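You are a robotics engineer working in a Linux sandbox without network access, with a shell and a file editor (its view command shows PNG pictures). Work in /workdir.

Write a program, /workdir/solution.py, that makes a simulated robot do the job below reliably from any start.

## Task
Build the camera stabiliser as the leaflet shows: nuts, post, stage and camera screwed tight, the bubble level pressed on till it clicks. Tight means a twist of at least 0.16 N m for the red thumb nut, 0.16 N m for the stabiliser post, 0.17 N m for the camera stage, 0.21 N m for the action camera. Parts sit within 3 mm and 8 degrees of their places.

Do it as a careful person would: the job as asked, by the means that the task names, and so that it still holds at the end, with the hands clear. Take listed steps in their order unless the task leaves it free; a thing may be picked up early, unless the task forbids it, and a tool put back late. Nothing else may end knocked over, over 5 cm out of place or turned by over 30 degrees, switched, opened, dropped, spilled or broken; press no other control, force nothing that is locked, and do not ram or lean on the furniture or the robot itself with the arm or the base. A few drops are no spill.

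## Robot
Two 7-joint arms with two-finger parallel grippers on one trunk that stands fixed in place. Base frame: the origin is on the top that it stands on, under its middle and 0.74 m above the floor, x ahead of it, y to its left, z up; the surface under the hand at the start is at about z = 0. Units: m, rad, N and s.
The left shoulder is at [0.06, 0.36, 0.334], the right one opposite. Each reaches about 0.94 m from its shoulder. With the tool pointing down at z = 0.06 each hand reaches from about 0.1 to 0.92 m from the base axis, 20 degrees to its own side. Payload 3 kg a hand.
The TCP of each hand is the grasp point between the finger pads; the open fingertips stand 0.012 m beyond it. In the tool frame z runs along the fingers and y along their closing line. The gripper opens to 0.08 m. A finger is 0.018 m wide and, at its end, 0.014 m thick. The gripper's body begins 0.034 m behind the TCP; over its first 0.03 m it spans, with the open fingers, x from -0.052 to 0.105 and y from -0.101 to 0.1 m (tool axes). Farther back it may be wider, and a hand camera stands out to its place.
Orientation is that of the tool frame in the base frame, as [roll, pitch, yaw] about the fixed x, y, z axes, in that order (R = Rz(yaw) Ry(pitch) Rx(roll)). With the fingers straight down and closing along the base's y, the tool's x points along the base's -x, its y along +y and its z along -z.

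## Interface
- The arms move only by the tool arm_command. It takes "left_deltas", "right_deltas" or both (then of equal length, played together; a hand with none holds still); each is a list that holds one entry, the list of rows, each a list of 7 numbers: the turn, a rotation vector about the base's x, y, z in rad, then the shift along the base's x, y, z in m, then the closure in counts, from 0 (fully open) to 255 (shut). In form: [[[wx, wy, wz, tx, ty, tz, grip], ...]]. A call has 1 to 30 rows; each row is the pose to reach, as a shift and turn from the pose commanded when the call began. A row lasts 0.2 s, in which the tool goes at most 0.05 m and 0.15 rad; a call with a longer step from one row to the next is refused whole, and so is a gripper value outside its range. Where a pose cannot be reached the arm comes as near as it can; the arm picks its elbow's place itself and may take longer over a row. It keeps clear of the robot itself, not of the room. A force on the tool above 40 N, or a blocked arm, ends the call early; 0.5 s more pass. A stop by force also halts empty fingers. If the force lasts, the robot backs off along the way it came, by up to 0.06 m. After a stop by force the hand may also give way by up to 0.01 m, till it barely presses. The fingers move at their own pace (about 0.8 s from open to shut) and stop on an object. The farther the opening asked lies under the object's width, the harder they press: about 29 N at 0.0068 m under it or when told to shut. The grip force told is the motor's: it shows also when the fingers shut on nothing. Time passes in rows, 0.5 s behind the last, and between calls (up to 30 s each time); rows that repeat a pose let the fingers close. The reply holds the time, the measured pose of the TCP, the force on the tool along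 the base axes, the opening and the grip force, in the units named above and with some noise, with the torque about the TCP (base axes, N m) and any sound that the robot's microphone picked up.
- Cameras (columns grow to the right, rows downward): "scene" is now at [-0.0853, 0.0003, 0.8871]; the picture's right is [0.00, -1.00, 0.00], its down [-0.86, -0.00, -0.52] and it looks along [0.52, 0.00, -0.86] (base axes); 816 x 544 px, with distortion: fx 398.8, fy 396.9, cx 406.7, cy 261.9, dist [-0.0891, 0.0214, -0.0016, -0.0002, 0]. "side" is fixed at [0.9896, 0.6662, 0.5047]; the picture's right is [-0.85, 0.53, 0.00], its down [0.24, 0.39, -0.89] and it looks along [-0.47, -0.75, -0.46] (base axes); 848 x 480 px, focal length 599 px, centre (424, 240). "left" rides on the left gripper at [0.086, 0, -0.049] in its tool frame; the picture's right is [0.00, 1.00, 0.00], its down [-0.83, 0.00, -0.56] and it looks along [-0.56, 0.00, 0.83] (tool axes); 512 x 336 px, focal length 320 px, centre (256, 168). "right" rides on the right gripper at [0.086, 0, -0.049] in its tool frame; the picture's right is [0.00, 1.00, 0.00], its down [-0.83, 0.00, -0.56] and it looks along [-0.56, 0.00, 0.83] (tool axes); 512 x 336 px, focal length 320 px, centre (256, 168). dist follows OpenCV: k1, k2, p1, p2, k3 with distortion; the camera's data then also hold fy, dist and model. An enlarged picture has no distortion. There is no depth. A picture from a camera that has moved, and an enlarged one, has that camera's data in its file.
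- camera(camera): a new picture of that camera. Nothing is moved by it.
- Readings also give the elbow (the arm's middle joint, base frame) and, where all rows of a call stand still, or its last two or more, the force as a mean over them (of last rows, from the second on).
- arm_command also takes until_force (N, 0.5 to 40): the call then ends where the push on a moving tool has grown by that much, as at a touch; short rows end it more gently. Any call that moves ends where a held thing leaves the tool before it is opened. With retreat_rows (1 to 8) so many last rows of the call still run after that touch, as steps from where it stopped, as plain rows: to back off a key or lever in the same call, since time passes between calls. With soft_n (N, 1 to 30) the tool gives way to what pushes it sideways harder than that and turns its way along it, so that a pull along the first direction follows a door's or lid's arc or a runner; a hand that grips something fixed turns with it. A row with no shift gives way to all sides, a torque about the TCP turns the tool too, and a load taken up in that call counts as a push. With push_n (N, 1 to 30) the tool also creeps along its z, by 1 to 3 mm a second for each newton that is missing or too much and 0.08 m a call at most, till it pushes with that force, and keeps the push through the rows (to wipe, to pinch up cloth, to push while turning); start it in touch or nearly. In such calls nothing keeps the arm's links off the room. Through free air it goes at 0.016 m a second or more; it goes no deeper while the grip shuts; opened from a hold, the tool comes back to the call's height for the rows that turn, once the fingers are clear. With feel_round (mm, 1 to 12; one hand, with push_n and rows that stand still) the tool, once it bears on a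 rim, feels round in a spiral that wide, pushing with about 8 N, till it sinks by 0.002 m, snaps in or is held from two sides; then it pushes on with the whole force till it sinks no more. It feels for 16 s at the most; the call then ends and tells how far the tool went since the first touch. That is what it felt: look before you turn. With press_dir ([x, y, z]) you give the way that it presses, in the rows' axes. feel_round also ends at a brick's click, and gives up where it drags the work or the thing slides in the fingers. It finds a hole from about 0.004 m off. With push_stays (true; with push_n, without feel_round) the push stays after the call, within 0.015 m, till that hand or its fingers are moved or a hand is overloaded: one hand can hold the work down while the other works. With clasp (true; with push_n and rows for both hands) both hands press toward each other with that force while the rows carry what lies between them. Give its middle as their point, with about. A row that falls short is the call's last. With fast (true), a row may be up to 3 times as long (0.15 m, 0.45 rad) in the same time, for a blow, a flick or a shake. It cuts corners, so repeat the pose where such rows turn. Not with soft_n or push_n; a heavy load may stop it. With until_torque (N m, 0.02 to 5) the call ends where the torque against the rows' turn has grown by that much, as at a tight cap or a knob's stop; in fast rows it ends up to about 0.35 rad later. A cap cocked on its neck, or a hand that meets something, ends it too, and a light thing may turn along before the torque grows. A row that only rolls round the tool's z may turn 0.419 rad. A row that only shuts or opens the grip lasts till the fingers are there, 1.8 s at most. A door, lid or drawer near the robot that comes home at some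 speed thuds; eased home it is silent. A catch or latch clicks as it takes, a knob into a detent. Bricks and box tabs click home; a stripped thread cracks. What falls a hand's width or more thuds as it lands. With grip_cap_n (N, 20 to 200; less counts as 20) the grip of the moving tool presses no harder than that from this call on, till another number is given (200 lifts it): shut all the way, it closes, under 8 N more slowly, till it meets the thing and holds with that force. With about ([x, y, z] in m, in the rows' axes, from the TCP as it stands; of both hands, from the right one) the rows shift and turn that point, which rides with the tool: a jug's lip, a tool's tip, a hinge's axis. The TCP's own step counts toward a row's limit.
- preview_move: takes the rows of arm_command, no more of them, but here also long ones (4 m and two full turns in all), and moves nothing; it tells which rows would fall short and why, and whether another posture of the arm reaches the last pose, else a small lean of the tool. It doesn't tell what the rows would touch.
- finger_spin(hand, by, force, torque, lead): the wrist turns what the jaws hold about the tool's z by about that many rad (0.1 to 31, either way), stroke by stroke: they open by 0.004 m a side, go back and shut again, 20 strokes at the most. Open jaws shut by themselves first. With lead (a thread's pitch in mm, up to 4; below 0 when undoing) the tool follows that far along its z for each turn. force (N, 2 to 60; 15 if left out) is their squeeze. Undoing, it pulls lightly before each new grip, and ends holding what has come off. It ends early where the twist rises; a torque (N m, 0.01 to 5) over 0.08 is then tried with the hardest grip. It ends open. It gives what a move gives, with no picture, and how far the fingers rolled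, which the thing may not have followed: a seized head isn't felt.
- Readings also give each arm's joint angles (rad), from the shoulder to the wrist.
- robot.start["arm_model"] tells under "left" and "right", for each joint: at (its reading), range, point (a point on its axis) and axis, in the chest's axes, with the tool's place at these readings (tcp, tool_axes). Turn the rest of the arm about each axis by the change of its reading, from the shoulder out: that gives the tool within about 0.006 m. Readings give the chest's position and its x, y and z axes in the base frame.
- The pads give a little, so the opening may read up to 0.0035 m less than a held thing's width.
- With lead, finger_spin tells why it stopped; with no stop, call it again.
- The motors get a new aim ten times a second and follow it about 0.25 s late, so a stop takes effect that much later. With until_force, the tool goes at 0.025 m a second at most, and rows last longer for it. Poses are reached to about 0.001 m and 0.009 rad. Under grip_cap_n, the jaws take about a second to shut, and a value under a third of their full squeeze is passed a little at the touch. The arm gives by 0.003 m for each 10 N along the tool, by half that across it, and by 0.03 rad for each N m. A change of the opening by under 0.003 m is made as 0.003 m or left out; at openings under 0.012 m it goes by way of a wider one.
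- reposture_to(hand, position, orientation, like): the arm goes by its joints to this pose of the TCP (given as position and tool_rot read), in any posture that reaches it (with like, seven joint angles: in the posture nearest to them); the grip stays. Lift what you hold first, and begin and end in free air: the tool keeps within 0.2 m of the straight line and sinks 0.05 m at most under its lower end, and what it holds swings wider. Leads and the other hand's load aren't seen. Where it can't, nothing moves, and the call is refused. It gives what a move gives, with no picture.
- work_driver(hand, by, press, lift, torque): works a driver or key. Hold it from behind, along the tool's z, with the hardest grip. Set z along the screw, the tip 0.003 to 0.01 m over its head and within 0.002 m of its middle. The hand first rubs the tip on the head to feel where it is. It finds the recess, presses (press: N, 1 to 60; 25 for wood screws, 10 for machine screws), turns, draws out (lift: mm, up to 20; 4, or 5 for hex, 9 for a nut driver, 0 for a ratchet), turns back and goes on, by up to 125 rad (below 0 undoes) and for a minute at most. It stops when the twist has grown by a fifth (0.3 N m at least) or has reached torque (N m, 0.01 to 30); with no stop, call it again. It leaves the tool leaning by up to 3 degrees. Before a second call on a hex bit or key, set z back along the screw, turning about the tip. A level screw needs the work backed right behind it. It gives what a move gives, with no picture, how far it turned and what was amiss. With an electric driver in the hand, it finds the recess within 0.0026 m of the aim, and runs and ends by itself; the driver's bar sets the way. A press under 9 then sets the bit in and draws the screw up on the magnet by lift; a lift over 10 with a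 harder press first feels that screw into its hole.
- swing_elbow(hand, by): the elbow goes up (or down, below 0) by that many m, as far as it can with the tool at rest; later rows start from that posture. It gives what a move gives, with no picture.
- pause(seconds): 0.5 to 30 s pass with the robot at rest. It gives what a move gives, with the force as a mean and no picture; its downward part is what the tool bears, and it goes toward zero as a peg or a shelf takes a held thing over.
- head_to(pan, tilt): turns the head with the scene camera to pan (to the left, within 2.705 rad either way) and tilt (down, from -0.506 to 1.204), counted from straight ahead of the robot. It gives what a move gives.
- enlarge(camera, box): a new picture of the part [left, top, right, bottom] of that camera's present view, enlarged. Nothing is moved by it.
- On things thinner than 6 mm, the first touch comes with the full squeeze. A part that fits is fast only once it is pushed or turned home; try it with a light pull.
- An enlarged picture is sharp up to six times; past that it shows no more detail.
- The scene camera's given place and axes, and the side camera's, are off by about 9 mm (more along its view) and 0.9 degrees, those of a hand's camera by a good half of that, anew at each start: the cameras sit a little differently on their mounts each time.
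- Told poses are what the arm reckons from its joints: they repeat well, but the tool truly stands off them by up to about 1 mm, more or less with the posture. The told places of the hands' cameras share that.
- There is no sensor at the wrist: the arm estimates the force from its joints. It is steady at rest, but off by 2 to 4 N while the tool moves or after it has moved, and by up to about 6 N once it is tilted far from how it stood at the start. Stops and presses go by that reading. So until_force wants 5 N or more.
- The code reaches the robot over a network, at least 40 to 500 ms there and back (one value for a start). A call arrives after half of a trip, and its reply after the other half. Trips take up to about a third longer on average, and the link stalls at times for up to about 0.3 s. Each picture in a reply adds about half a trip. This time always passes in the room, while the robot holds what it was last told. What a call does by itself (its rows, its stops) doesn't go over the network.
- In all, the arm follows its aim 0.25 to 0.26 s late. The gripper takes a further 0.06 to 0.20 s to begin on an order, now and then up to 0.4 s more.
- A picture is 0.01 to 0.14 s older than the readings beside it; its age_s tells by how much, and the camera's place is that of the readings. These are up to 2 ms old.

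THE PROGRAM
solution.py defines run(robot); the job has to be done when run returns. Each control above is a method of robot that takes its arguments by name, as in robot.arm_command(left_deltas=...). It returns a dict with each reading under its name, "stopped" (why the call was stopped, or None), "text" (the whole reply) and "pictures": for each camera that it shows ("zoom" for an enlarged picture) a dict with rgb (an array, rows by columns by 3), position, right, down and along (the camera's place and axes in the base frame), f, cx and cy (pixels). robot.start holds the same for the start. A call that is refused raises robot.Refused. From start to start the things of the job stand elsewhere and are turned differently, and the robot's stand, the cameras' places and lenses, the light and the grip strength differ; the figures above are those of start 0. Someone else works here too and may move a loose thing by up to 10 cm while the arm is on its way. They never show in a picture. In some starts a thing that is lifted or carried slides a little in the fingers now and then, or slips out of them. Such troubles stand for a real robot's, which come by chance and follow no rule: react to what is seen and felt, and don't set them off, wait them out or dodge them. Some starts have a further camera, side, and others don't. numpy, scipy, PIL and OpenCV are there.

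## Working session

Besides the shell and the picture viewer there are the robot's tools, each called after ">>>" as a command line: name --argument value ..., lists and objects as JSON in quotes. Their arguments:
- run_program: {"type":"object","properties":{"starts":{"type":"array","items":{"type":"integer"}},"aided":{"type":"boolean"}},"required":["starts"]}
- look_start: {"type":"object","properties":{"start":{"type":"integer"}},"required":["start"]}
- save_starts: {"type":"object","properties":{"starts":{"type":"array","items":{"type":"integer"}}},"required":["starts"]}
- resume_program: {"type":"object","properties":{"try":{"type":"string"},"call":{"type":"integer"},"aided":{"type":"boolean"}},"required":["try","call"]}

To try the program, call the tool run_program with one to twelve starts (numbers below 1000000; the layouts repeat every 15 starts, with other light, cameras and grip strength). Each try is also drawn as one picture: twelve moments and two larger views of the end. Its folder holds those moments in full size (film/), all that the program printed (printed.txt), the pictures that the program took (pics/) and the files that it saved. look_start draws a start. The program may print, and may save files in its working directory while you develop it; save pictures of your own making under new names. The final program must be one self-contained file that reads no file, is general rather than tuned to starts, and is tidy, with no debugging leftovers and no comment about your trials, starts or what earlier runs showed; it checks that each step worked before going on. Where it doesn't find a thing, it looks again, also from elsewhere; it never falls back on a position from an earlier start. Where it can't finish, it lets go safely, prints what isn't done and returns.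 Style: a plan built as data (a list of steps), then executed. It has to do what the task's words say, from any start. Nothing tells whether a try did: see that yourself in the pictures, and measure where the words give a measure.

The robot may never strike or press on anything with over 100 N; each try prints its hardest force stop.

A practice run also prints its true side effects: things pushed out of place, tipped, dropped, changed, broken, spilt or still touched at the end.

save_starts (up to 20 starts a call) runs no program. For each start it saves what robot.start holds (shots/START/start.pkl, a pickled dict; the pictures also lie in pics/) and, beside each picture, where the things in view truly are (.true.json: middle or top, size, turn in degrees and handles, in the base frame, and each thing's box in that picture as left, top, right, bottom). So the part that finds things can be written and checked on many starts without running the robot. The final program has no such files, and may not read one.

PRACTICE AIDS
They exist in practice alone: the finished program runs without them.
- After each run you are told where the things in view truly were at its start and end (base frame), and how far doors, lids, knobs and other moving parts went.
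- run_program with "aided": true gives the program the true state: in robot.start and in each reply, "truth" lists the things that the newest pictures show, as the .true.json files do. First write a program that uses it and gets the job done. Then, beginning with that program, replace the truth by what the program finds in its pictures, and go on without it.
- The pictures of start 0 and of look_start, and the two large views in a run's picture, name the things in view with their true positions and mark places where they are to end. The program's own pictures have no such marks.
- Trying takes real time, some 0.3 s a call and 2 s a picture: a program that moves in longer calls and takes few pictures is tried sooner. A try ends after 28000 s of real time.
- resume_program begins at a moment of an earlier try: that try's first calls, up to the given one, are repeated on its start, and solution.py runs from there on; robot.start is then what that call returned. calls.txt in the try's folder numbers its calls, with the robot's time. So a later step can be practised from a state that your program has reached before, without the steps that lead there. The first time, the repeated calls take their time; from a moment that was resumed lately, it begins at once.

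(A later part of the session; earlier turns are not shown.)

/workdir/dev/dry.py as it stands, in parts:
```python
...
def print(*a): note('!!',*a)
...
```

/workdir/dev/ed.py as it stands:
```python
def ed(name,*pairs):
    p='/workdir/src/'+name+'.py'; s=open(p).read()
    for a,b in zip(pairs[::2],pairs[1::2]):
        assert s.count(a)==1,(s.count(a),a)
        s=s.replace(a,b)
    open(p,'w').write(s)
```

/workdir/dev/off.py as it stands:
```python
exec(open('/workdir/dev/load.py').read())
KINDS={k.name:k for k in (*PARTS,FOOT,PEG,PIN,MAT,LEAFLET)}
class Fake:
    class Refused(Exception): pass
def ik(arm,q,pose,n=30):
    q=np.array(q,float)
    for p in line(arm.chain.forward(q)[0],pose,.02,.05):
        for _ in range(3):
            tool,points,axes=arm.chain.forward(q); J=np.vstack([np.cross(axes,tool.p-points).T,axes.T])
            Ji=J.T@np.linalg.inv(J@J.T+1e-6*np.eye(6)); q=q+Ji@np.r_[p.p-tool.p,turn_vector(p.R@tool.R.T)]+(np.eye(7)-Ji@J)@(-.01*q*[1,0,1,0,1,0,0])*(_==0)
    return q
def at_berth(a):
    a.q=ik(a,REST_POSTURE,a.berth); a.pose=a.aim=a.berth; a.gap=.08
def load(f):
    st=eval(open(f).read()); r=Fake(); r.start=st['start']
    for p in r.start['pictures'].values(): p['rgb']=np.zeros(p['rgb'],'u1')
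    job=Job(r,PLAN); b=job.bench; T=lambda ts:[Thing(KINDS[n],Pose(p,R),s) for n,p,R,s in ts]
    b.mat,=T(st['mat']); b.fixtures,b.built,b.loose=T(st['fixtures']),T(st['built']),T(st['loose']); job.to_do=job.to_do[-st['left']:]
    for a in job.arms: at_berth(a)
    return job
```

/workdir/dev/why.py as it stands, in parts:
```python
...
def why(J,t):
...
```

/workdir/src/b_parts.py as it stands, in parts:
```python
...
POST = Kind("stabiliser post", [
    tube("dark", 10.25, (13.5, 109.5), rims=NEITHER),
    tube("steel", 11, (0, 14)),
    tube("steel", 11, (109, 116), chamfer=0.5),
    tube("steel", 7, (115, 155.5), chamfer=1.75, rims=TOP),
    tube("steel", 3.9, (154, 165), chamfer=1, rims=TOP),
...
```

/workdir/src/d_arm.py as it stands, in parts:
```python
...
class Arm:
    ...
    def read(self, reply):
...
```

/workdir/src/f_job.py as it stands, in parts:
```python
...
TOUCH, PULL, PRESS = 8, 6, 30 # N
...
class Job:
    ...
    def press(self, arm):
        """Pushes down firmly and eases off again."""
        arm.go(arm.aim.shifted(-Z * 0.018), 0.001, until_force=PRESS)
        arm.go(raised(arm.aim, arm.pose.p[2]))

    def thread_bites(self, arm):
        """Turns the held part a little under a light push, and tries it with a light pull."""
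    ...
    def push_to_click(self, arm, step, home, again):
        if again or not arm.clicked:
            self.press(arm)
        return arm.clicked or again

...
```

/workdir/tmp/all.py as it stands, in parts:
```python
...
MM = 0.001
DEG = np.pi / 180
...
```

```bash
cd /workdir; cat dev/build.py dev/wrap.py; cat dev/dry.py; cat dev/fl.py
```

```text
import glob,sys
src=''.join(open(f).read().rstrip('\n')+'\n\n\n' for f in sorted(glob.glob('/workdir/src/[a-z]_*.py'))).rstrip('\n')+'\n'
if sys.argv[1:]!=['final']:
    o=dict(a.split('=') for a in sys.argv[1:]); opt={k:(eval(open(v).read()) if k=='state' else int(v)) for k,v in o.items() if k!='extra'}
    src+='\nOPT=%r\n'%opt+open('/workdir/dev/wrap.py').read()+(open(o['extra']).read() if 'extra' in o else '')
    if 'state' in opt: print('resume at call',opt['state']['n'])
compile(src,'solution.py','exec'); open('/workdir/solution.py','w').write(src); print(src.count('\n'),'lines')


# ======== DEV HARNESS
import pickle,time as _time,base64,traceback,functools,types
np.set_printoptions(precision=1,suppress=True,linewidth=250); cv2.setNumThreads(1)
_log=open(OPT.get('log','log.txt'),'w'); _S=types.SimpleNamespace(n=0,t=0,depth=0,truth=[],views=[],job=None,t0=_time.time(),pic=0)
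def L(*a): print('%5d %6.1f'%(_S.n,_S.t),' '*_S.depth,*a,file=_log,flush=True)
def PS(p): return '%s yaw %.1f tilt %.1f'%(p.p*1000,p.yaw/DEG,p.tilt/DEG)
def TS(t):
    s='%s %s s%.2f'%(t.kind.name,PS(t.pose),t.score)
    c=[u for u in _S.truth if u['name']==t.kind.name and 'tilt' in u]
    if c:
        u=min(c,key=lambda u:norm(t.centre-u['centre'])); s+=' | err %s true yaw %s tilt %s'%((t.centre-u['centre'])*1000,u['yaw'],u['tilt'])
    return s
class Proxy:
    def __init__(s,r,start): s._r=r; s.start=start; s.Refused=r.Refused
    def __getattr__(s,name):
        def call(**kw):
            _S.n+=1
            if _time.time()-_S.t0>OPT.get('wall',3600) or _S.n>OPT.get('calls',1800): L('LIMIT'); print('LIMIT'); raise SystemError
            try: r=getattr(s._r,name)(**kw)
            except s._r.Refused as e: _S.n-=OPT.get('refused_uncounted',0); L('REFUSED',name,e); raise
            _S.t=r.get('time',_S.t)
            if r.get('truth') and r.get('pictures'): _S.truth=r['truth']
            side=kw.get('hand') or ('left' if 'left_deltas' in kw else 'right' if 'right_deltas' in kw else None)
            if side:
                rows=np.array(kw.get(side+'_deltas',[[[0]*7]])[0]); R=Rotation.from_euler('xyz',r[side+'_tool_rot']).as_matrix()
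                extra=[l for l in r['text'].split('\n') if l and not l.startswith(('left_','right_','chest','head pan','time','left joints','right joints'))]
                L('.',side[0],name[:4]*(name!='arm_command'),'n%d'%len(rows),'g%d'%rows[-1][6],*['%s=%s'%(k[-6:],v) for k,v in kw.items() if k.startswith(('until','push','feel'))],'p',np.array(r[side+'_position'])*1000,'yaw %.1f tilt %.1f'%(Pose(R=R@DOWN).yaw/DEG,angle_between(R[:,2],-Z)/DEG),'F',r[side+'_wrist_force'],'T',r[side+'_ft_torque'],'gap %.1f gf %.0f el %.2f'%(r[side+'_finger_gap']*1000,r[side+'_grip_force'],r[side+'_elbow'][2]),'q',np.array(r[side+'_joint angles']) if len(rows)>8 else '',' | '.join(extra).replace('the commanded pose is now the measured one','').replace('the force on the tool changed by as much as','F').replace('the torque grew by the amount asked','T').replace(' (%s hand)'%side,'')[:300])
            return r
        return call
def _draw(view,things):
    im=view.rgb[...,::-1].clip(0,255).astype('u1').copy()
    for t in things:
        P,T=t.outline(view.eye,max(5*view.scale(t.centre),1*MM)); P=P[view.in_sight(P,[o for o in things if o is not t])]
        for u in view.project(P): cv2.circle(im,(int(round(u[0])),int(round(u[1]))),0,(255,0,255),-1)
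    return im
def _save(tag,extra=()):
    if not OPT.get('pics',1): _S.views=[]; return
    b=_S.job.bench; things=[t for t in [*b.things,*extra] if t]
    for v in _S.views[-3:]:
        _S.pic+=1; ex=[a.load.moved(v.tool) for a in _S.job.arms if a.load and hasattr(v,'tool') and tag in('line_up','measure_load')]
        try: cv2.imwrite('v%04d_%d_%s.jpg'%(_S.n,_S.pic,tag),_draw(v,things+ex),[1,80])
        except Exception as e: L('draw failed',e)
    _S.views=[]
def _wrap(cls,name,after=None,save=False):
    f=getattr(cls,name)
    @functools.wraps(f)
    def g(self,*a,**k):
        c0=_time.process_time(); L('>',name,*[x.kind.name if isinstance(x,Thing) else x.side if isinstance(x,Arm) else x.name if isinstance(x,Kind) else '' for x in a]); _S.depth+=1
        try:
            r=f(self,*a,**k)
            if after: after(self,r,*a)
            if save: _save(name)
            return r
        except Failed as e:
            L('FAILED',e); _save('failed_'+name); raise
        finally:
            _S.depth-=1
            if _time.process_time()-c0>8: L('cpu',name,'%.0f'%(_time.process_time()-c0))
    setattr(cls,name,g)
def _all(self,r,*a):
    for t in self.bench.things: L(TS(t))
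_snap=Camera.snap
def snap(self,*a): v=_snap(self,*a); _S.views.append(v); return v
Camera.snap=snap
_lk=likeness
def likeness(things,views,others=(),**k):
    s=_lk(things,views,others,**k)
    import sys
    fn=sys._getframe(1).f_code.co_name
    if fn in('grip','measure_load'): L('likeness',fn,'%.2f'%s,TS(things[0]))
    if fn=='seek_work': L('work %.2f'%s,PS(things[0].pose))
    return s
_wrap(Job,'thread_bites',lambda s,r,a:L('bites',r))
_wrap(Eyes,'first_survey',_all,True); _wrap(Eyes,'survey',_all,True); _wrap(Eyes,'search',_all,True)
_wrap(Eyes,'calibrate',lambda s,r,a:(L('mount',a.camera.mount.p*1000,turn_vector(a.camera.mount.R)/DEG,a.camera.mat_colour),_all(s,r)),True)
_wrap(Eyes,'examine',lambda s,r,a,t:L(TS(t)),True)
_wrap(Job,'grip',lambda s,r,a,t,g,c:L('grasp',PS(g.pose),'gap %.0f margin %.0f cost %.2f'%(g.gap*1000,g.margin*1000,g.cost),'load',PS(a.load.pose)),True)
_wrap(Job,'line_up',lambda s,r,a,st:L('tip',r[0]*1000,'home',PS(r[1]),'load',PS(a.load.pose),'foot',PS(s.bench.foot.pose)),True)
_wrap(Job,'sight',lambda s,r,a,st,p:L('height %.1f'%((p.pose.p[2]-s.seat(st).p[2])*1000),r,TS(p),'foot',TS(s.bench.foot)),True)
for _n in ('restage','lay_down','fetch','thread_on','free_hands','take_hold'): _wrap(Job,_n,None,_n=='restage')
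_tt=Job.try_twist
def try_twist(s,a,g): r=_tt(s,a,g); L('twist %.2f'%r); return r
Job.try_twist=try_twist
for _n in ('turn_tight','push_to_click'): _wrap(Job,_n,lambda s,r,*a:L('felt',r))
_KINDS={k.name:k for k in (*PARTS,FOOT,PEG,PIN,MAT,LEAFLET)}
def _dump(job):
    b=job.bench; T=lambda ts:[(t.kind.name,t.pose.p.tolist(),t.pose.R.tolist(),float(t.score)) for t in ts]; P=lambda p:(p.p.tolist(),p.R.tolist())
    st={k:v for k,v in job.robot.start.items() if k not in('pictures','truth','text')}; st['text']=''
    st['pictures']={c:{k:(v.shape if k=='rgb' else np.array(v).tolist()) for k,v in p.items()} for c,p in job.robot.start['pictures'].items()}
    return dict(start=st,mat=T([b.mat]),fixtures=T(b.fixtures),built=T(b.built),loose=T(b.loose),left=len(job.to_do),n=_S.n,head=P(job.eyes.head_pose),
        cams=[(P(c.mount),c.mat_colour.tolist()) for c in [a.camera for a in job.arms]+[job.eyes.head]],cal=[a.calibrated for a in job.arms],closure=[a.closure for a in job.arms])
def _step(f):
    def g(job,step):
        k=len(PLAN)-len(job.to_do)
        if k>=OPT.get('stop',99): raise SystemError
        L('=== STEP',k,step.name,'wall %.0f'%(_time.time()-_S.t0))
        if k and OPT.get('pics',1) and not getattr(step,'dumped',0): open('state%02d.txt'%k,'w').write(repr(_dump(job))); step.dumped=1
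        return f(job,step)
    return g
_ACT={s:s.action for s in PLAN}
def run(robot):
    st=OPT.get('state')
    if st:
        for p in st['start']['pictures'].values(): p['rgb']=np.zeros(p['rgb'],'u1')
    job=_S.job=Job(Proxy(robot,st['start'] if st else robot.start),PLAN)
    if st:
        b=job.bench; T=lambda ts:[Thing(_KINDS[n],Pose(p,R),s) for n,p,R,s in ts]
        b.mat,=T(st['mat']); b.fixtures,b.built,b.loose=T(st['fixtures']),T(st['built']),T(st['loose']); job.to_do=job.to_do[-st['left']:]; _S.n=st['n']; job.eyes.head_pose=Pose(*st['head'])
        for c,(m,col) in zip([a.camera for a in job.arms]+[job.eyes.head],st['cams']): c.mount,c.mat_colour=Pose(*m),np.array(col)
        for a,c,cl in zip(job.arms,st['cal'],st['closure']): a.calibrated=c; a.closure=cl; a.read(robot.start); a.aim=a.pose
    for s in PLAN: s.action=_step(_ACT[s]); s.dumped=0
    try:
        if 'extra' in globals(): extra(job)
        else: job.carry_out()
    except SystemError: pass
    except Exception: L(traceback.format_exc()); print(traceback.format_exc()[-500:])
    L('END left',len(job.to_do)); print('left',len(job.to_do),'t',_S.t,'wall %.0f'%(_time.time()-_S.t0))
exec(open('/workdir/dev/off.py').read())
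import traceback
def fit(*a,**k): return Pose()
def likeness(*a,**k): return .5
def slide(view,t,*a): t.score=1-abs(t.pose.p[2])*.1-abs(wrapped(t.pose.yaw-(J.pending or t).pose.yaw))*.01
class V:
    def in_sight(s,p,o): return np.ones(len(p),bool)
def snap(s,p):
    v=V(); v.tool=s.pose; v.pose=s.pose@s.lens; v.eye=v.pose.p; return v
Arm.snap=snap
def examine(s,arm,t):
    f=s.look(arm,around(t.centre,.12),.17+1.5*t.kind.radius,t); s.look(arm,around(t.centre,.03),.13+1.5*t.kind.radius,t,f)
    if t.pose.tilt<4*DEG: t.pose=t.pose.turned(swing(t.pose.axis,Z),t.centre)
    t.pose=t.pose.shifted(-Z*s.bench.height_over_ground(t.kind,t.pose)*(t.pose.p[2]<.05))
Eyes.examine=examine; Eyes.calibrate=lambda s,a:None
def survey(s):
    for a in s.arms: a.park()
Eyes.relate=lambda s,p,v:p; Eyes.survey=survey; Eyes.search=lambda s,k:None
OUT=[]
def note(*a): OUT.append(' '.join(map(str,a)))
_g=Job.grip
def grip(s,arm,t,g,c):
    s.robot.width=g.width-.001; s.robot.rolled=0; note(arm.side[0]+':%s@%d,%d/t%.0f lean%.0f m%.0f'%(t.kind.name.split()[-1][:4],*t.centre[:2]*1000,t.pose.tilt/DEG,angle_between(g.pose.axis,-Z)/DEG,g.margin*1000)) if VERB or t.pose.tilt>.9 or g.margin<.01 or t.kind is HANDLE else 0
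    return _g(s,arm,t,g,c)
Job.grip=grip
_l=Job.lay_down
def lay_down(s,arm):
    _l(s,arm); t=s.bench.loose[-1]; note('-> %d,%d/t%.0f'%(*t.centre[:2]*1000,t.pose.tilt/DEG))
Job.lay_down=lay_down
_t=Job.thread_on
def thread_on(s,arm,st):
    if st.kind is HANDLE: note('[handle yaw %.0f tool %s]'%(wrapped(arm.load.moved(arm.pose).pose.yaw-s.bench.foot.pose.yaw)/DEG,arm.pose.axis.round(1)))
    return _t(s,arm,st)
Job.thread_on=thread_on
def reply(a,stopped=None):
    return {a.side+'_position':a.true.p,a.side+'_tool_rot':Rotation.from_matrix(a.true.R).as_euler('xyz'),a.side+'_joint angles':a.tq,a.side+'_finger_gap':a.tgap,a.side+'_wrist_force':[0]*3,a.side+'_ft_torque':[0,0,.3*(a.tgap==getattr(J.robot,'width',0) and J.robot.rolled>J.to_do[0].turns*2*np.pi>0)],'text':'click','stopped':stopped}
def arm_command(s,**k):
    a=next(a for a in J.arms if a.side+'_deltas' in k); base=a.true; stopped=None
    for r in k[a.side+'_deltas'][0]:
        p=Pose(base.p+r[3:6],turn(r[:3])@base.R); roll=lean_and_roll(a.true,p)[1]
        if 'until_torque' in k:
            s.rolled+=roll
            if s.rolled>J.to_do[0].turns*2*np.pi>0: stopped='torque'; break
        a.tq=ik(a,a.tq,p); a.true=p; a.low=min(a.low,a.chain.forward(a.tq)[1][3][2])
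        if ((a.tq<a.chain.range[:,0])|(a.tq>a.chain.range[:,1])).any() and not OUT[-1].startswith('LIMIT'): note('LIMIT',a.tq.round(1),p.p.round(2))
        a.tgap=s.width if r[6]==255 else .08*(1-r[6]/255)
    return reply(a,stopped)
def reposture_to(s,hand,**k):
    a=next(a for a in J.arms if a.side==hand); a.tq=ik(a,REST_POSTURE,a.berth); a.true=a.berth; return reply(a)
Fake.arm_command=arm_command; Fake.reposture_to=reposture_to
VERB='-v' in sys.argv
print_=print
def print(*a): note('!!',*a)
def start(f):
    global J
    J=load(f); OUT.clear(); note(f.split('/')[1])
    for a in J.arms: a.tgap=.08; a.low=1; a.read(J.robot.reposture_to(hand=a.side))
    return J
if __name__=='__main__' and not globals().get('LIB'):
  for f in [a for a in sys.argv[1:] if a[0]!='-']:
    start(f); t0=time.time()
    try: J.carry_out()
    except Exception: note(traceback.format_exc())
    print_(*OUT,'| left',len(J.to_do),'elbow %.2f %.2f'%tuple(a.low for a in J.arms),'cpu %.0f'%(time.time()-t0),flush=True)
import sys,re
# usage: fl.py run from to [width]  : compact log between calls, without survey listings
run,a,b=sys.argv[1],int(sys.argv[2]),int(sys.argv[3]); w=int(sys.argv[4]) if len(sys.argv)>4 else 210
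skip=None
for l in open('/workdir/runs/%s/log.txt'%run):
    m=re.match(r' *(\d+) +[\d.]+ ( *)(.*)',l)
    if not m or not a<=int(m[1])<=b: continue
    t=m[3]
    if t.startswith(('> survey','> search','> calibrate','> first')): skip=len(m[2])
    elif skip is not None and len(m[2])<=skip: skip=None
    if skip is not None and re.search(r' s[01]\.\d\d',t) and not t.startswith(('work','like')): continue
    t=re.sub(r' T \[.*?\]','',t) if '-T' not in sys.argv else t
    t=re.sub(r'; the commanded pose.*?(?=\||$)','',t); t=re.sub(r' +',' ',t).replace('[ ','[').replace(' ]',']').replace('counterweight','cw').replace('stabiliser ','')
    print(m[1],t[:w])
```

```bash
cd /workdir; grep -h -i -E "snap|click" runs/02*/log.txt | cut -c1-330 | head -20; cat dev/off.py; cat tmp/th.py tmp/yw.py tmp/zb.py
```

```text
  559  983.3   . l  n18 g255 _force=30 p [494.4   9.3 259.7] yaw 1.7 tilt 0.1 F [0.6, 1.7, 2.9] T [-0.02, -0.02, 0.08] gap 21.0 gf 31 el 0.64 q [ 0.6  0.1  0.1  2.1 -0.   0.9  0.7] heard: snap | stopped in row 18: F was asked; the commanded pose now lies on the row's line, as far along as the tool got
  560  984.0  > push_to_click left   
  571  998.7  > push_to_click left   
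  582 1014.0  > push_to_click left   
  593 1029.9  > push_to_click left   
  610 1056.3  > push_to_click left   
  532 1050.8   . l  n18 g255 _force=30 p [493.9 -97.7 259.6] yaw 144.8 tilt 6.0 F [-1.6, 0.3, 2.8] T [0.14, 0.07, -0.21] gap 20.9 gf 34 el 0.53 q [-0.2  0.8  1.3  1.7 -0.8  1.4 -2.5] heard: snap | stopped in row 17: F was asked; the commanded pose now lies on the row's line, as far along as the tool got
  533 1051.5  > push_to_click left   
  544 1071.5  > push_to_click left   
  572 1189.2   . l  n18 g255 _force=30 p [493.    0.5 260.5] yaw 3.9 tilt 0.9 F [0.9, 0.3, 1.9] T [-0.12, -0.1, -0.02] gap 20.7 gf 39 el 0.64 q [ 1.   0.1 -0.3  2.1  0.   0.9  0.7] heard: snap | stopped in row 18: F was asked; the commanded pose now lies on the row's line, as far along as the tool got
  573 1190.1  > push_to_click left   
  584 1207.2  > push_to_click left   
  461  911.1   . l  n18 g255 _force=30 p [504.4 -98.9 261.2] yaw -51.5 tilt 0.5 F [-2.6, 4.4, 25.4] T [-0.04, 0.13, -0.07] gap 20.7 gf 39 el 0.59 q [ 0.1  0.4  0.8  1.8 -0.4  1.   0.1] heard: snap
  462  911.8  > push_to_click left   
  473  926.9  > push_to_click left   
  591 1143.5   . l  n18 g255 _force=30 p [ 488.  -102.3  260.1] yaw -134.1 tilt 0.4 F [1.1, 1.1, 24.5] T [-0.19, -0.18, -0.1] gap 20.5 gf 34 el 0.52 q [-0.3  0.9  1.4  1.8 -0.9  1.3 -1. ] heard: snap
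  592 1144.3  > push_to_click left   
  603 1163.5  > push_to_click left   
  428  912.0   . l  n2 g255 _force=8 p [495.9   1.2 263.2] yaw 36.4 tilt 0.7 F [0.7, -0.2, -6.7] T [-0.09, 0.07, -0.12] gap 21.1 gf 36 el 0.63 q  heard: snap | stopped in row 2: F was asked; the commanded pose now lies on the row's line, as far along as the tool got
  430  917.4  > push_to_click left   
exec(open('/workdir/dev/load.py').read())
KINDS={k.name:k for k in (*PARTS,FOOT,PEG,PIN,MAT,LEAFLET)}
class Fake:
    class Refused(Exception): pass
def ik(arm,q,pose,n=30):
    q=np.array(q,float)
    for p in line(arm.chain.forward(q)[0],pose,.02,.05):
        for _ in range(3):
            tool,points,axes=arm.chain.forward(q); J=np.vstack([np.cross(axes,tool.p-points).T,axes.T])
            Ji=J.T@np.linalg.inv(J@J.T+1e-6*np.eye(6)); q=q+Ji@np.r_[p.p-tool.p,turn_vector(p.R@tool.R.T)]+(np.eye(7)-Ji@J)@(-.01*q*[1,0,1,0,1,0,0])*(_==0)
    return q
def at_berth(a):
    a.q=ik(a,REST_POSTURE,a.berth); a.pose=a.aim=a.berth; a.gap=.08
def load(f):
    st=eval(open(f).read()); r=Fake(); r.start=st['start']
    for p in r.start['pictures'].values(): p['rgb']=np.zeros(p['rgb'],'u1')
    job=Job(r,PLAN); b=job.bench; T=lambda ts:[Thing(KINDS[n],Pose(p,R),s) for n,p,R,s in ts]
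    b.mat,=T(st['mat']); b.fixtures,b.built,b.loose=T(st['fixtures']),T(st['built']),T(st['loose']); job.to_do=job.to_do[-st['left']:]
    for a in job.arms: at_berth(a)
    return job
import re,glob,sys
for f in sorted(glob.glob('runs/02[013-9]_*/log.txt')+glob.glob('runs/03*_*/log.txt')):
    cur=None
    for l in open(f):
        if 'STEP' in l: step=l.split('STEP')[1].split('wall')[0].split()[-1]
        if '> thread_on' in l: cur=[]
        if cur is not None:
            t=re.sub(r' +',' ',l).replace('[ ','[').replace(' ]',']').strip()
            if ' tip [' in t: cur.append('  '+re.sub(r' yaw \S+ tilt \S+','',t.split(' ',2)[2]))
            elif '_force=' in t or '_round' in t: cur.append('     '+re.sub(r' T \[.*?\] gap.*?el \S+ q','',t.split(' ',4)[4])[:170])
            if re.search('FAILED|> turn_t|> sight|> push_to',l):
                if step in sys.argv[1:] and sum('tip' in c for c in cur)>1: print(f[5:-8],step,l.split()[0]); print('\n'.join(cur))
                cur=None
import re,glob,sys
w=lambda a:(a+180)%360-180
for f in sorted(glob.glob('runs/02[03]_*/log.txt')):
    ent=None;fy=None;out=[];tot=0;last=None;tw=[];act=False
    for l in open(f):
        m=re.search(r'likeness measure_load \S+ (.*?) \[.*true yaw (\S+)',l)
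        if m: ent=(m[1],float(m[2]))
        m=re.search(r' tip .* foot \[.*?\] yaw (\S+)',l)
        if m: fy=float(m[1])
        if '> turn_tight' in l and not act: act=True; e=(ent,fy); tot=0; tw=[]
        m=re.search(r'\. \w .* g(\d+) .* yaw (\S+) tilt',l)
        if m:
            if act and m[1]=='255' and last is not None: d=w(float(m[2])-last); tot+=d-360*(d>15)
            last=float(m[2])
        m=re.search(r'twist (\S+)',l)
        if m and float(m[1])>.09: tw.append(m[1])
        m=re.search(r'height (\S+) True (.*?) \[.*?true yaw (\S+) .*foot.*true yaw (\S+)',l)
        if m and act:
            act=False; F=float(m[4])%180
            out.append('%s: in %d end %d (foot %d>%d) rolled %d %s'%(m[2].split()[-1],w(e[0][1]-e[1]),w(float(m[3])-F),e[1],F,tot,','.join(tw[-4:])))
    if out: print(f[5:-8]); print('   '+'\n   '.join(out))
import re,glob,sys,numpy as np,collections
np.set_printoptions(precision=2,suppress=True)
by=collections.defaultdict(list); byk=collections.defaultdict(list)
for f in sorted(glob.glob('runs/02[03]_*/log.txt')):
    side=None
    for l in open(f):
        m=re.match(r' *(\d+) +[\d.]+ +\. (\w) .*? p \[(.*?)\] yaw (\S+) tilt (\S+)',l)
        if m: side,yaw,tilt=m[2],float(m[4]),float(m[5])
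        m=re.search(r'likeness measure_load (\S+) (.*?) \[.*err \[(.*?)\]',l)
        if m and float(m[1])>0.45 and tilt<3:
            e=np.array(m[3].split(),float)
            if abs(e).max()<4:
                a=np.deg2rad(yaw); t=np.r_[e,-(e[0]*np.cos(a)+e[1]*np.sin(a))]
                by[f[9:-8],side].append(t); byk[m[2]].append(t)
for d in (by,byk):
  for k,v in d.items():
    v=np.array(v); print(k,len(v),'mean x y z toolx',v.mean(0),'sd',v.std(0))
```

```bash
cd /workdir; python - <<'E'
import sys; sys.path.insert(0,'/workdir/dev')
from ed import ed
ed('f_job','TOUCH, PULL, PRESS = 8, 6, 30 # N','TOUCH, PULL, PRESS = 8, 6, 30  # N',
"""                if step.push_fit:
                    self.press(arm)
                return home.p[2] + length - arm.pose.p[2] > step.entry * MM or step.turns and self.thread_bites(arm)
""","""                if step.push_fit and self.push_to_click(arm, step, home, False):
                    return True
                return home.p[2] + length - arm.pose.p[2] > step.entry * MM or step.turns and self.thread_bites(arm)
""")
E
grep -n "TOUCH, PULL" -A3 src/f_job.py
(python dev/dry.py runs/020_start15/state02.txt runs/020_start17/state02.txt runs/020_start18/state02.txt runs/020_start19/state02.txt | cut -c1-900 > tmp/dryA.txt &) ; python dev/dry.py runs/020_start20/state02.txt runs/020_start21/state02.txt runs/020_start22/state02.txt runs/020_start23/state02.txt | cut -c1-900 > tmp/dryB.txt; sleep 30; cat tmp/dryA.txt tmp/dryB.txt
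```

```text
6:TOUCH, PULL, PRESS = 8, 6, 30  # N
7-BEARS = 0.09                  # N m that no freely running thread takes
8-NUDGE = 0.05                  # rad
9-
020_start20 -> 561,220/t0 l:hand@293,152/t90 lean10 m4 -> 427,-231/t90 r:hand@427,-231/t90 lean0 m18 -> 547,-246/t90 r:hand@547,-246/t90 lean30 m18 [handle yaw -15 tool [ 0.2  0.8 -0.5]] l:hand@519,-9/t0 lean0 m10 l:came@327,295/t93 lean20 m18 -> 565,171/t90 l:came@565,171/t90 lean33 m18 -> 565,171/t0 l:leve@625,367/t88 lean40 m18 -> 562,308/t0 | left 0 elbow 0.52 0.47 cpu 72
020_start21 -> 529,196/t0 l:hand@549,87/t90 lean20 m18 -> 562,163/t90 l:hand@562,163/t90 lean0 m18 [handle yaw -165 tool [ 0.3 -1.  -0. ]] l:hand@470,-109/t0 lean0 m10 l:came@321,175/t89 lean1 m18 -> 504,131/t90 l:came@504,131/t90 lean33 m18 -> 504,131/t0 | left 0 elbow 0.54 0.45 cpu 36
020_start22 LIMIT [ 0.6 -0.3 -0.3  3.  -0.2  0.4 -3.7] [ 0.36 -0.24  0.14] -> 491,-107/t0 r:nut@460,-264/t89 lean40 m18 -> 529,-190/t0 r:hand@288,285/t89 lean1 m10 -> 487,-102/t90 l:hand@487,-102/t90 lean0 m10 [handle yaw -165 tool [ 0.3 -1.  -0. ]] l:hand@469,91/t0 lean0 m10 -> 385,-60/t0 l:came@559,284/t90 lean32 m18 -> 580,299/t0 | left 0 elbow 0.42 0.51 cpu 35
020_start23 -> 550,-275/t0 -> 550,-275/t0 -> 572,211/t0 !! screw on the post: found no way to take the stabiliser post !! screw on the post: no stabiliser post is to be seen !! screw on the post: no stabiliser post is to be seen !! screw on the post: no stabiliser post is to be seen !! screw on the post: no stabiliser post is to be seen !! screw on the post: no stabiliser post is to be seen !! screw on the post: no stabiliser post is to be seen !! screw on the post: no stabiliser post is to be seen | left 9 elbow 0.39 0.45 cpu 29/workdir/tmp/all.py:1006: UserWarning: Gimbal lock detected. Setting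 third angle to zero since it is not possible to uniquely determine all angles.
  reply = self.robot.arm_command(**{f"{self.side}_deltas": [rows]}, **options)
```

```bash
cd /workdir; cat tmp/dryA.txt; echo; cat dev/why.py; sed -n '/def thread_on/,/def sight/p' src/f_job.py
```

```text
020_start15 r:nut@329,-240/t90 lean10 m18 -> 545,-242/t90 r:nut@545,-242/t90 lean30 m18 -> 545,-242/t0 -> 545,177/t0 l:hand@395,272/t0 lean0 m10 [handle yaw 0 tool [-0.  0. -1.]] l:came@551,277/t91 lean52 m18 -> 565,172/t0 | left 0 elbow 0.52 0.39 cpu 36
020_start17 l:hand@291,260/t87 lean20 m18 [handle yaw -165 tool [ 0.2 -0.9 -0.4]] l:hand@471,-8/t0 lean0 m10 -> 561,308/t0 l:came@559,175/t90 lean50 m18 -> 595,290/t0 -> 563,307/t0 | left 0 elbow 0.52 0.43 cpu 39
020_start18 -> 546,-245/t0 LIMIT [-0.1  0.7  0.8  1.9 -0.7  0.8 -3.7] [0.57 0.02 0.09] -> 577,307/t0 r:hand@282,242/t80 lean14 m4 -> 533,-202/t90 r:hand@533,-202/t90 lean30 m18 [handle yaw 0 tool [ 0.   0.9 -0.5]] -> 591,188/t0 l:came@510,245/t90 lean24 m18 -> 579,200/t0 | left 0 elbow 0.47 0.47 cpu 71
020_start19 r:coun@572,-354/t39 lean39 m4 -> 558,-318/t0 -> 561,308/t0 -> 590,234/t0 -> 633,296/t0 l:hand@304,242/t87 lean20 m18 -> 426,-231/t90 r:hand@426,-231/t90 lean10 m18 [handle yaw -15 tool [ 0.3  1.  -0.2]] l:hand@519,-9/t0 lean0 m10 l:came@530,162/t88 lean15 m4 -> 563,171/t0 | left 0 elbow 0.52 0.43 cpu 73

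exec(open('/workdir/dev/off.py').read())
from collections import Counter
def why(J,t):
    print(t.kind.name,(t.centre*1000).round(),'tilt %.0f'%(t.pose.tilt/DEG),'score %.2f'%t.score)
    for tm in (True,False):
        gs=grasps(J.bench,t,tm)
        for a in J.eyes.nearest_arms(t.centre):
            c=Counter(); ok=[]
            for i,g in enumerate(gs[:80]):
                b,l=J.way_to_grasp(a,t,g)
                c['ok' if l else 'reach' if not l.in_reach else 'blocked']+=1
                if l: ok.append('%d:lean%.0f/c%.1f'%(i,angle_between(g.pose.axis,-Z)/DEG,g.cost))
            print('  mount' if tm else '  any  ',len(gs),a.side,dict(c),*ok[:6])
if __name__=='__main__' and len(sys.argv)>1:
    J=load(sys.argv[1])
    print(J.arms[0].chain.range.T)
    for t in J.bench.fixtures: print(t.kind.name,(t.pose.p*1000).round(),round(t.pose.yaw/DEG),round(t.score,2))
    for t in J.bench.loose:
        if t.centre[0]<float(sys.argv[2]): why(J,t)
    def thread_on(self, arm, step):
        """Lowers the held part onto its pin, as far as it goes without turning."""
        for attempt in range(4):
            tip, home = self.line_up(arm, step)
            length = tip[2] - self.seat(step).p[2]
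            arm.settle(home.shifted(Z * (length + 3 * MM)), arm.load.pose.p)
            arm.clicked = False

            def slips_on(place):
                arm.go(Pose(np.r_[place.p[:2], self.lowest(home, tip).p[2]], place.R), 0.005, until_force=TOUCH)
                if step.push_fit and self.push_to_click(arm, step, home, False):
                    return True
                return home.p[2] + length - arm.pose.p[2] > step.entry * MM or step.turns and self.thread_bites(arm)

            is_on = slips_on(home)
            if attempt and not is_on:
                arm.follow([arm.aim] * 3, push_n=TOUCH, feel_round=3 + attempt, press_dir=[0, 0, -1])
                is_on = slips_on(arm.aim)
            if is_on:
                return home.shifted((arm.pose.p - home.p) * (1, 1, 0))
            arm.go(raised(arm.aim, home.p[2] + length + HOVER), 0.01)
        raise Failed(f"the {step.kind.name} does not go onto its pin")

    def sight(self, arm, step, part):
```

```bash
cd /workdir; python - <<'E'
import sys
sys.argv=['x']
exec(open('/workdir/dev/why.py').read())
J=load('runs/020_start23/state02.txt')
for t in J.bench.things: print(t.kind.name,(t.centre*1000).round(),round(t.pose.tilt/DEG),round(t.score,2))
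why(J,next(t for t in J.bench.loose if t.kind is POST))
E
grep -E "STEP|FAILED" runs/020_start23/log.txt | cut -c1-150; ls runs/020_start23 | head -20
```

```text
mat [503. -99.   6.] 0 0.37
leaflet [225.   5. 132.] 0 0.42
wooden peg [416. 176.  51.] 0 0.56
stabiliser foot [ 496. -100.   39.] 0 0.0
action camera [361.  16.  32.] 89 0.67
gimbal handle [557.  76.  27.] 91 0.6
stabiliser post [ 211. -123.   82.] 0 0.19
bearing ring [617. -78.  16.] 0 0.8
red thumb nut [ 366. -227.   19.] 0 0.75
red thumb nut [ 498. -495.    7.] 0 0.71
small counterweight [ 553. -434.   16.] 0 0.67
small counterweight [ 600. -148.   16.] 0 0.67
top collar [662. 148.  17.] 0 0.59
camera stage [476.  83.  26.] 0 0.56
large counterweight [ 564. -290.   17.] 0 0.53
large counterweight [ 470. -421.   17.] 0 0.49
large counterweight [ 367. -410.   17.] 0 0.46
bubble level [686.  42.  11.] 85 0.66
large counterweight [ 322. -301.   12.] 21 0.41
stabiliser post [ 211. -123.   82.] tilt 0 score 0.19
  mount 0 right {}
  mount 0 left {}
  any   0 right {}
  any   0 left {}
    0    0.0  === STEP 0 look round wall 0
    9    8.8  === STEP 1 tune the hand cameras wall 79
   45   86.1  === STEP 2 put on a large counterweight wall 174
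   57  106.8    FAILED the large counterweight does not come up
   57  106.8   FAILED the large counterweight does not come up
   64  115.6  === STEP 2 put on a large counterweight wall 216
   84  151.9  === STEP 3 put on a large counterweight wall 267
   98  200.3    FAILED the arm was held up on its way
   98  200.3   FAILED the arm was held up on its way
  104  209.4  === STEP 3 put on a large counterweight wall 331
  138  290.4  === STEP 4 put on a large counterweight wall 431
  163  327.1  === STEP 5 put on a large counterweight wall 487
  174  358.6   FAILED found no way to take the large counterweight
  180  371.6  === STEP 5 put on a large counterweight wall 547
  191  408.0   FAILED found no way to take the large counterweight
  197  420.8  === STEP 5 put on a large counterweight wall 606
  208  454.6   FAILED found no way to take the large counterweight
  214  466.9  === STEP 5 put on a large counterweight wall 651
  225  501.4   FAILED found no way to take the large counterweight
  231  514.4  === STEP 5 put on a large counterweight wall 711
  242  549.5   FAILED found no way to take the large counterweight
  248  561.8  === STEP 5 put on a large counterweight wall 772
  259  597.2   FAILED found no way to take the large counterweight
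calls.txt
film
film.png
log.txt
pics
printed.txt
solution.py
state01.txt
state02.txt
state03.txt
state04.txt
state05.txt
v0009_1_first_survey.jpg
v0009_2_first_survey.jpg
v0009_3_first_survey.jpg
v0025_4_calibrate.jpg
v0025_5_calibrate.jpg
v0025_6_calibrate.jpg
v0045_7_calibrate.jpg
v0045_8_calibrate.jpg
```

```bash
cd /workdir; cp -r src tmp/src_1350; python dev/build.py wall=8400 calls=1500
```

```text
2125 lines
```

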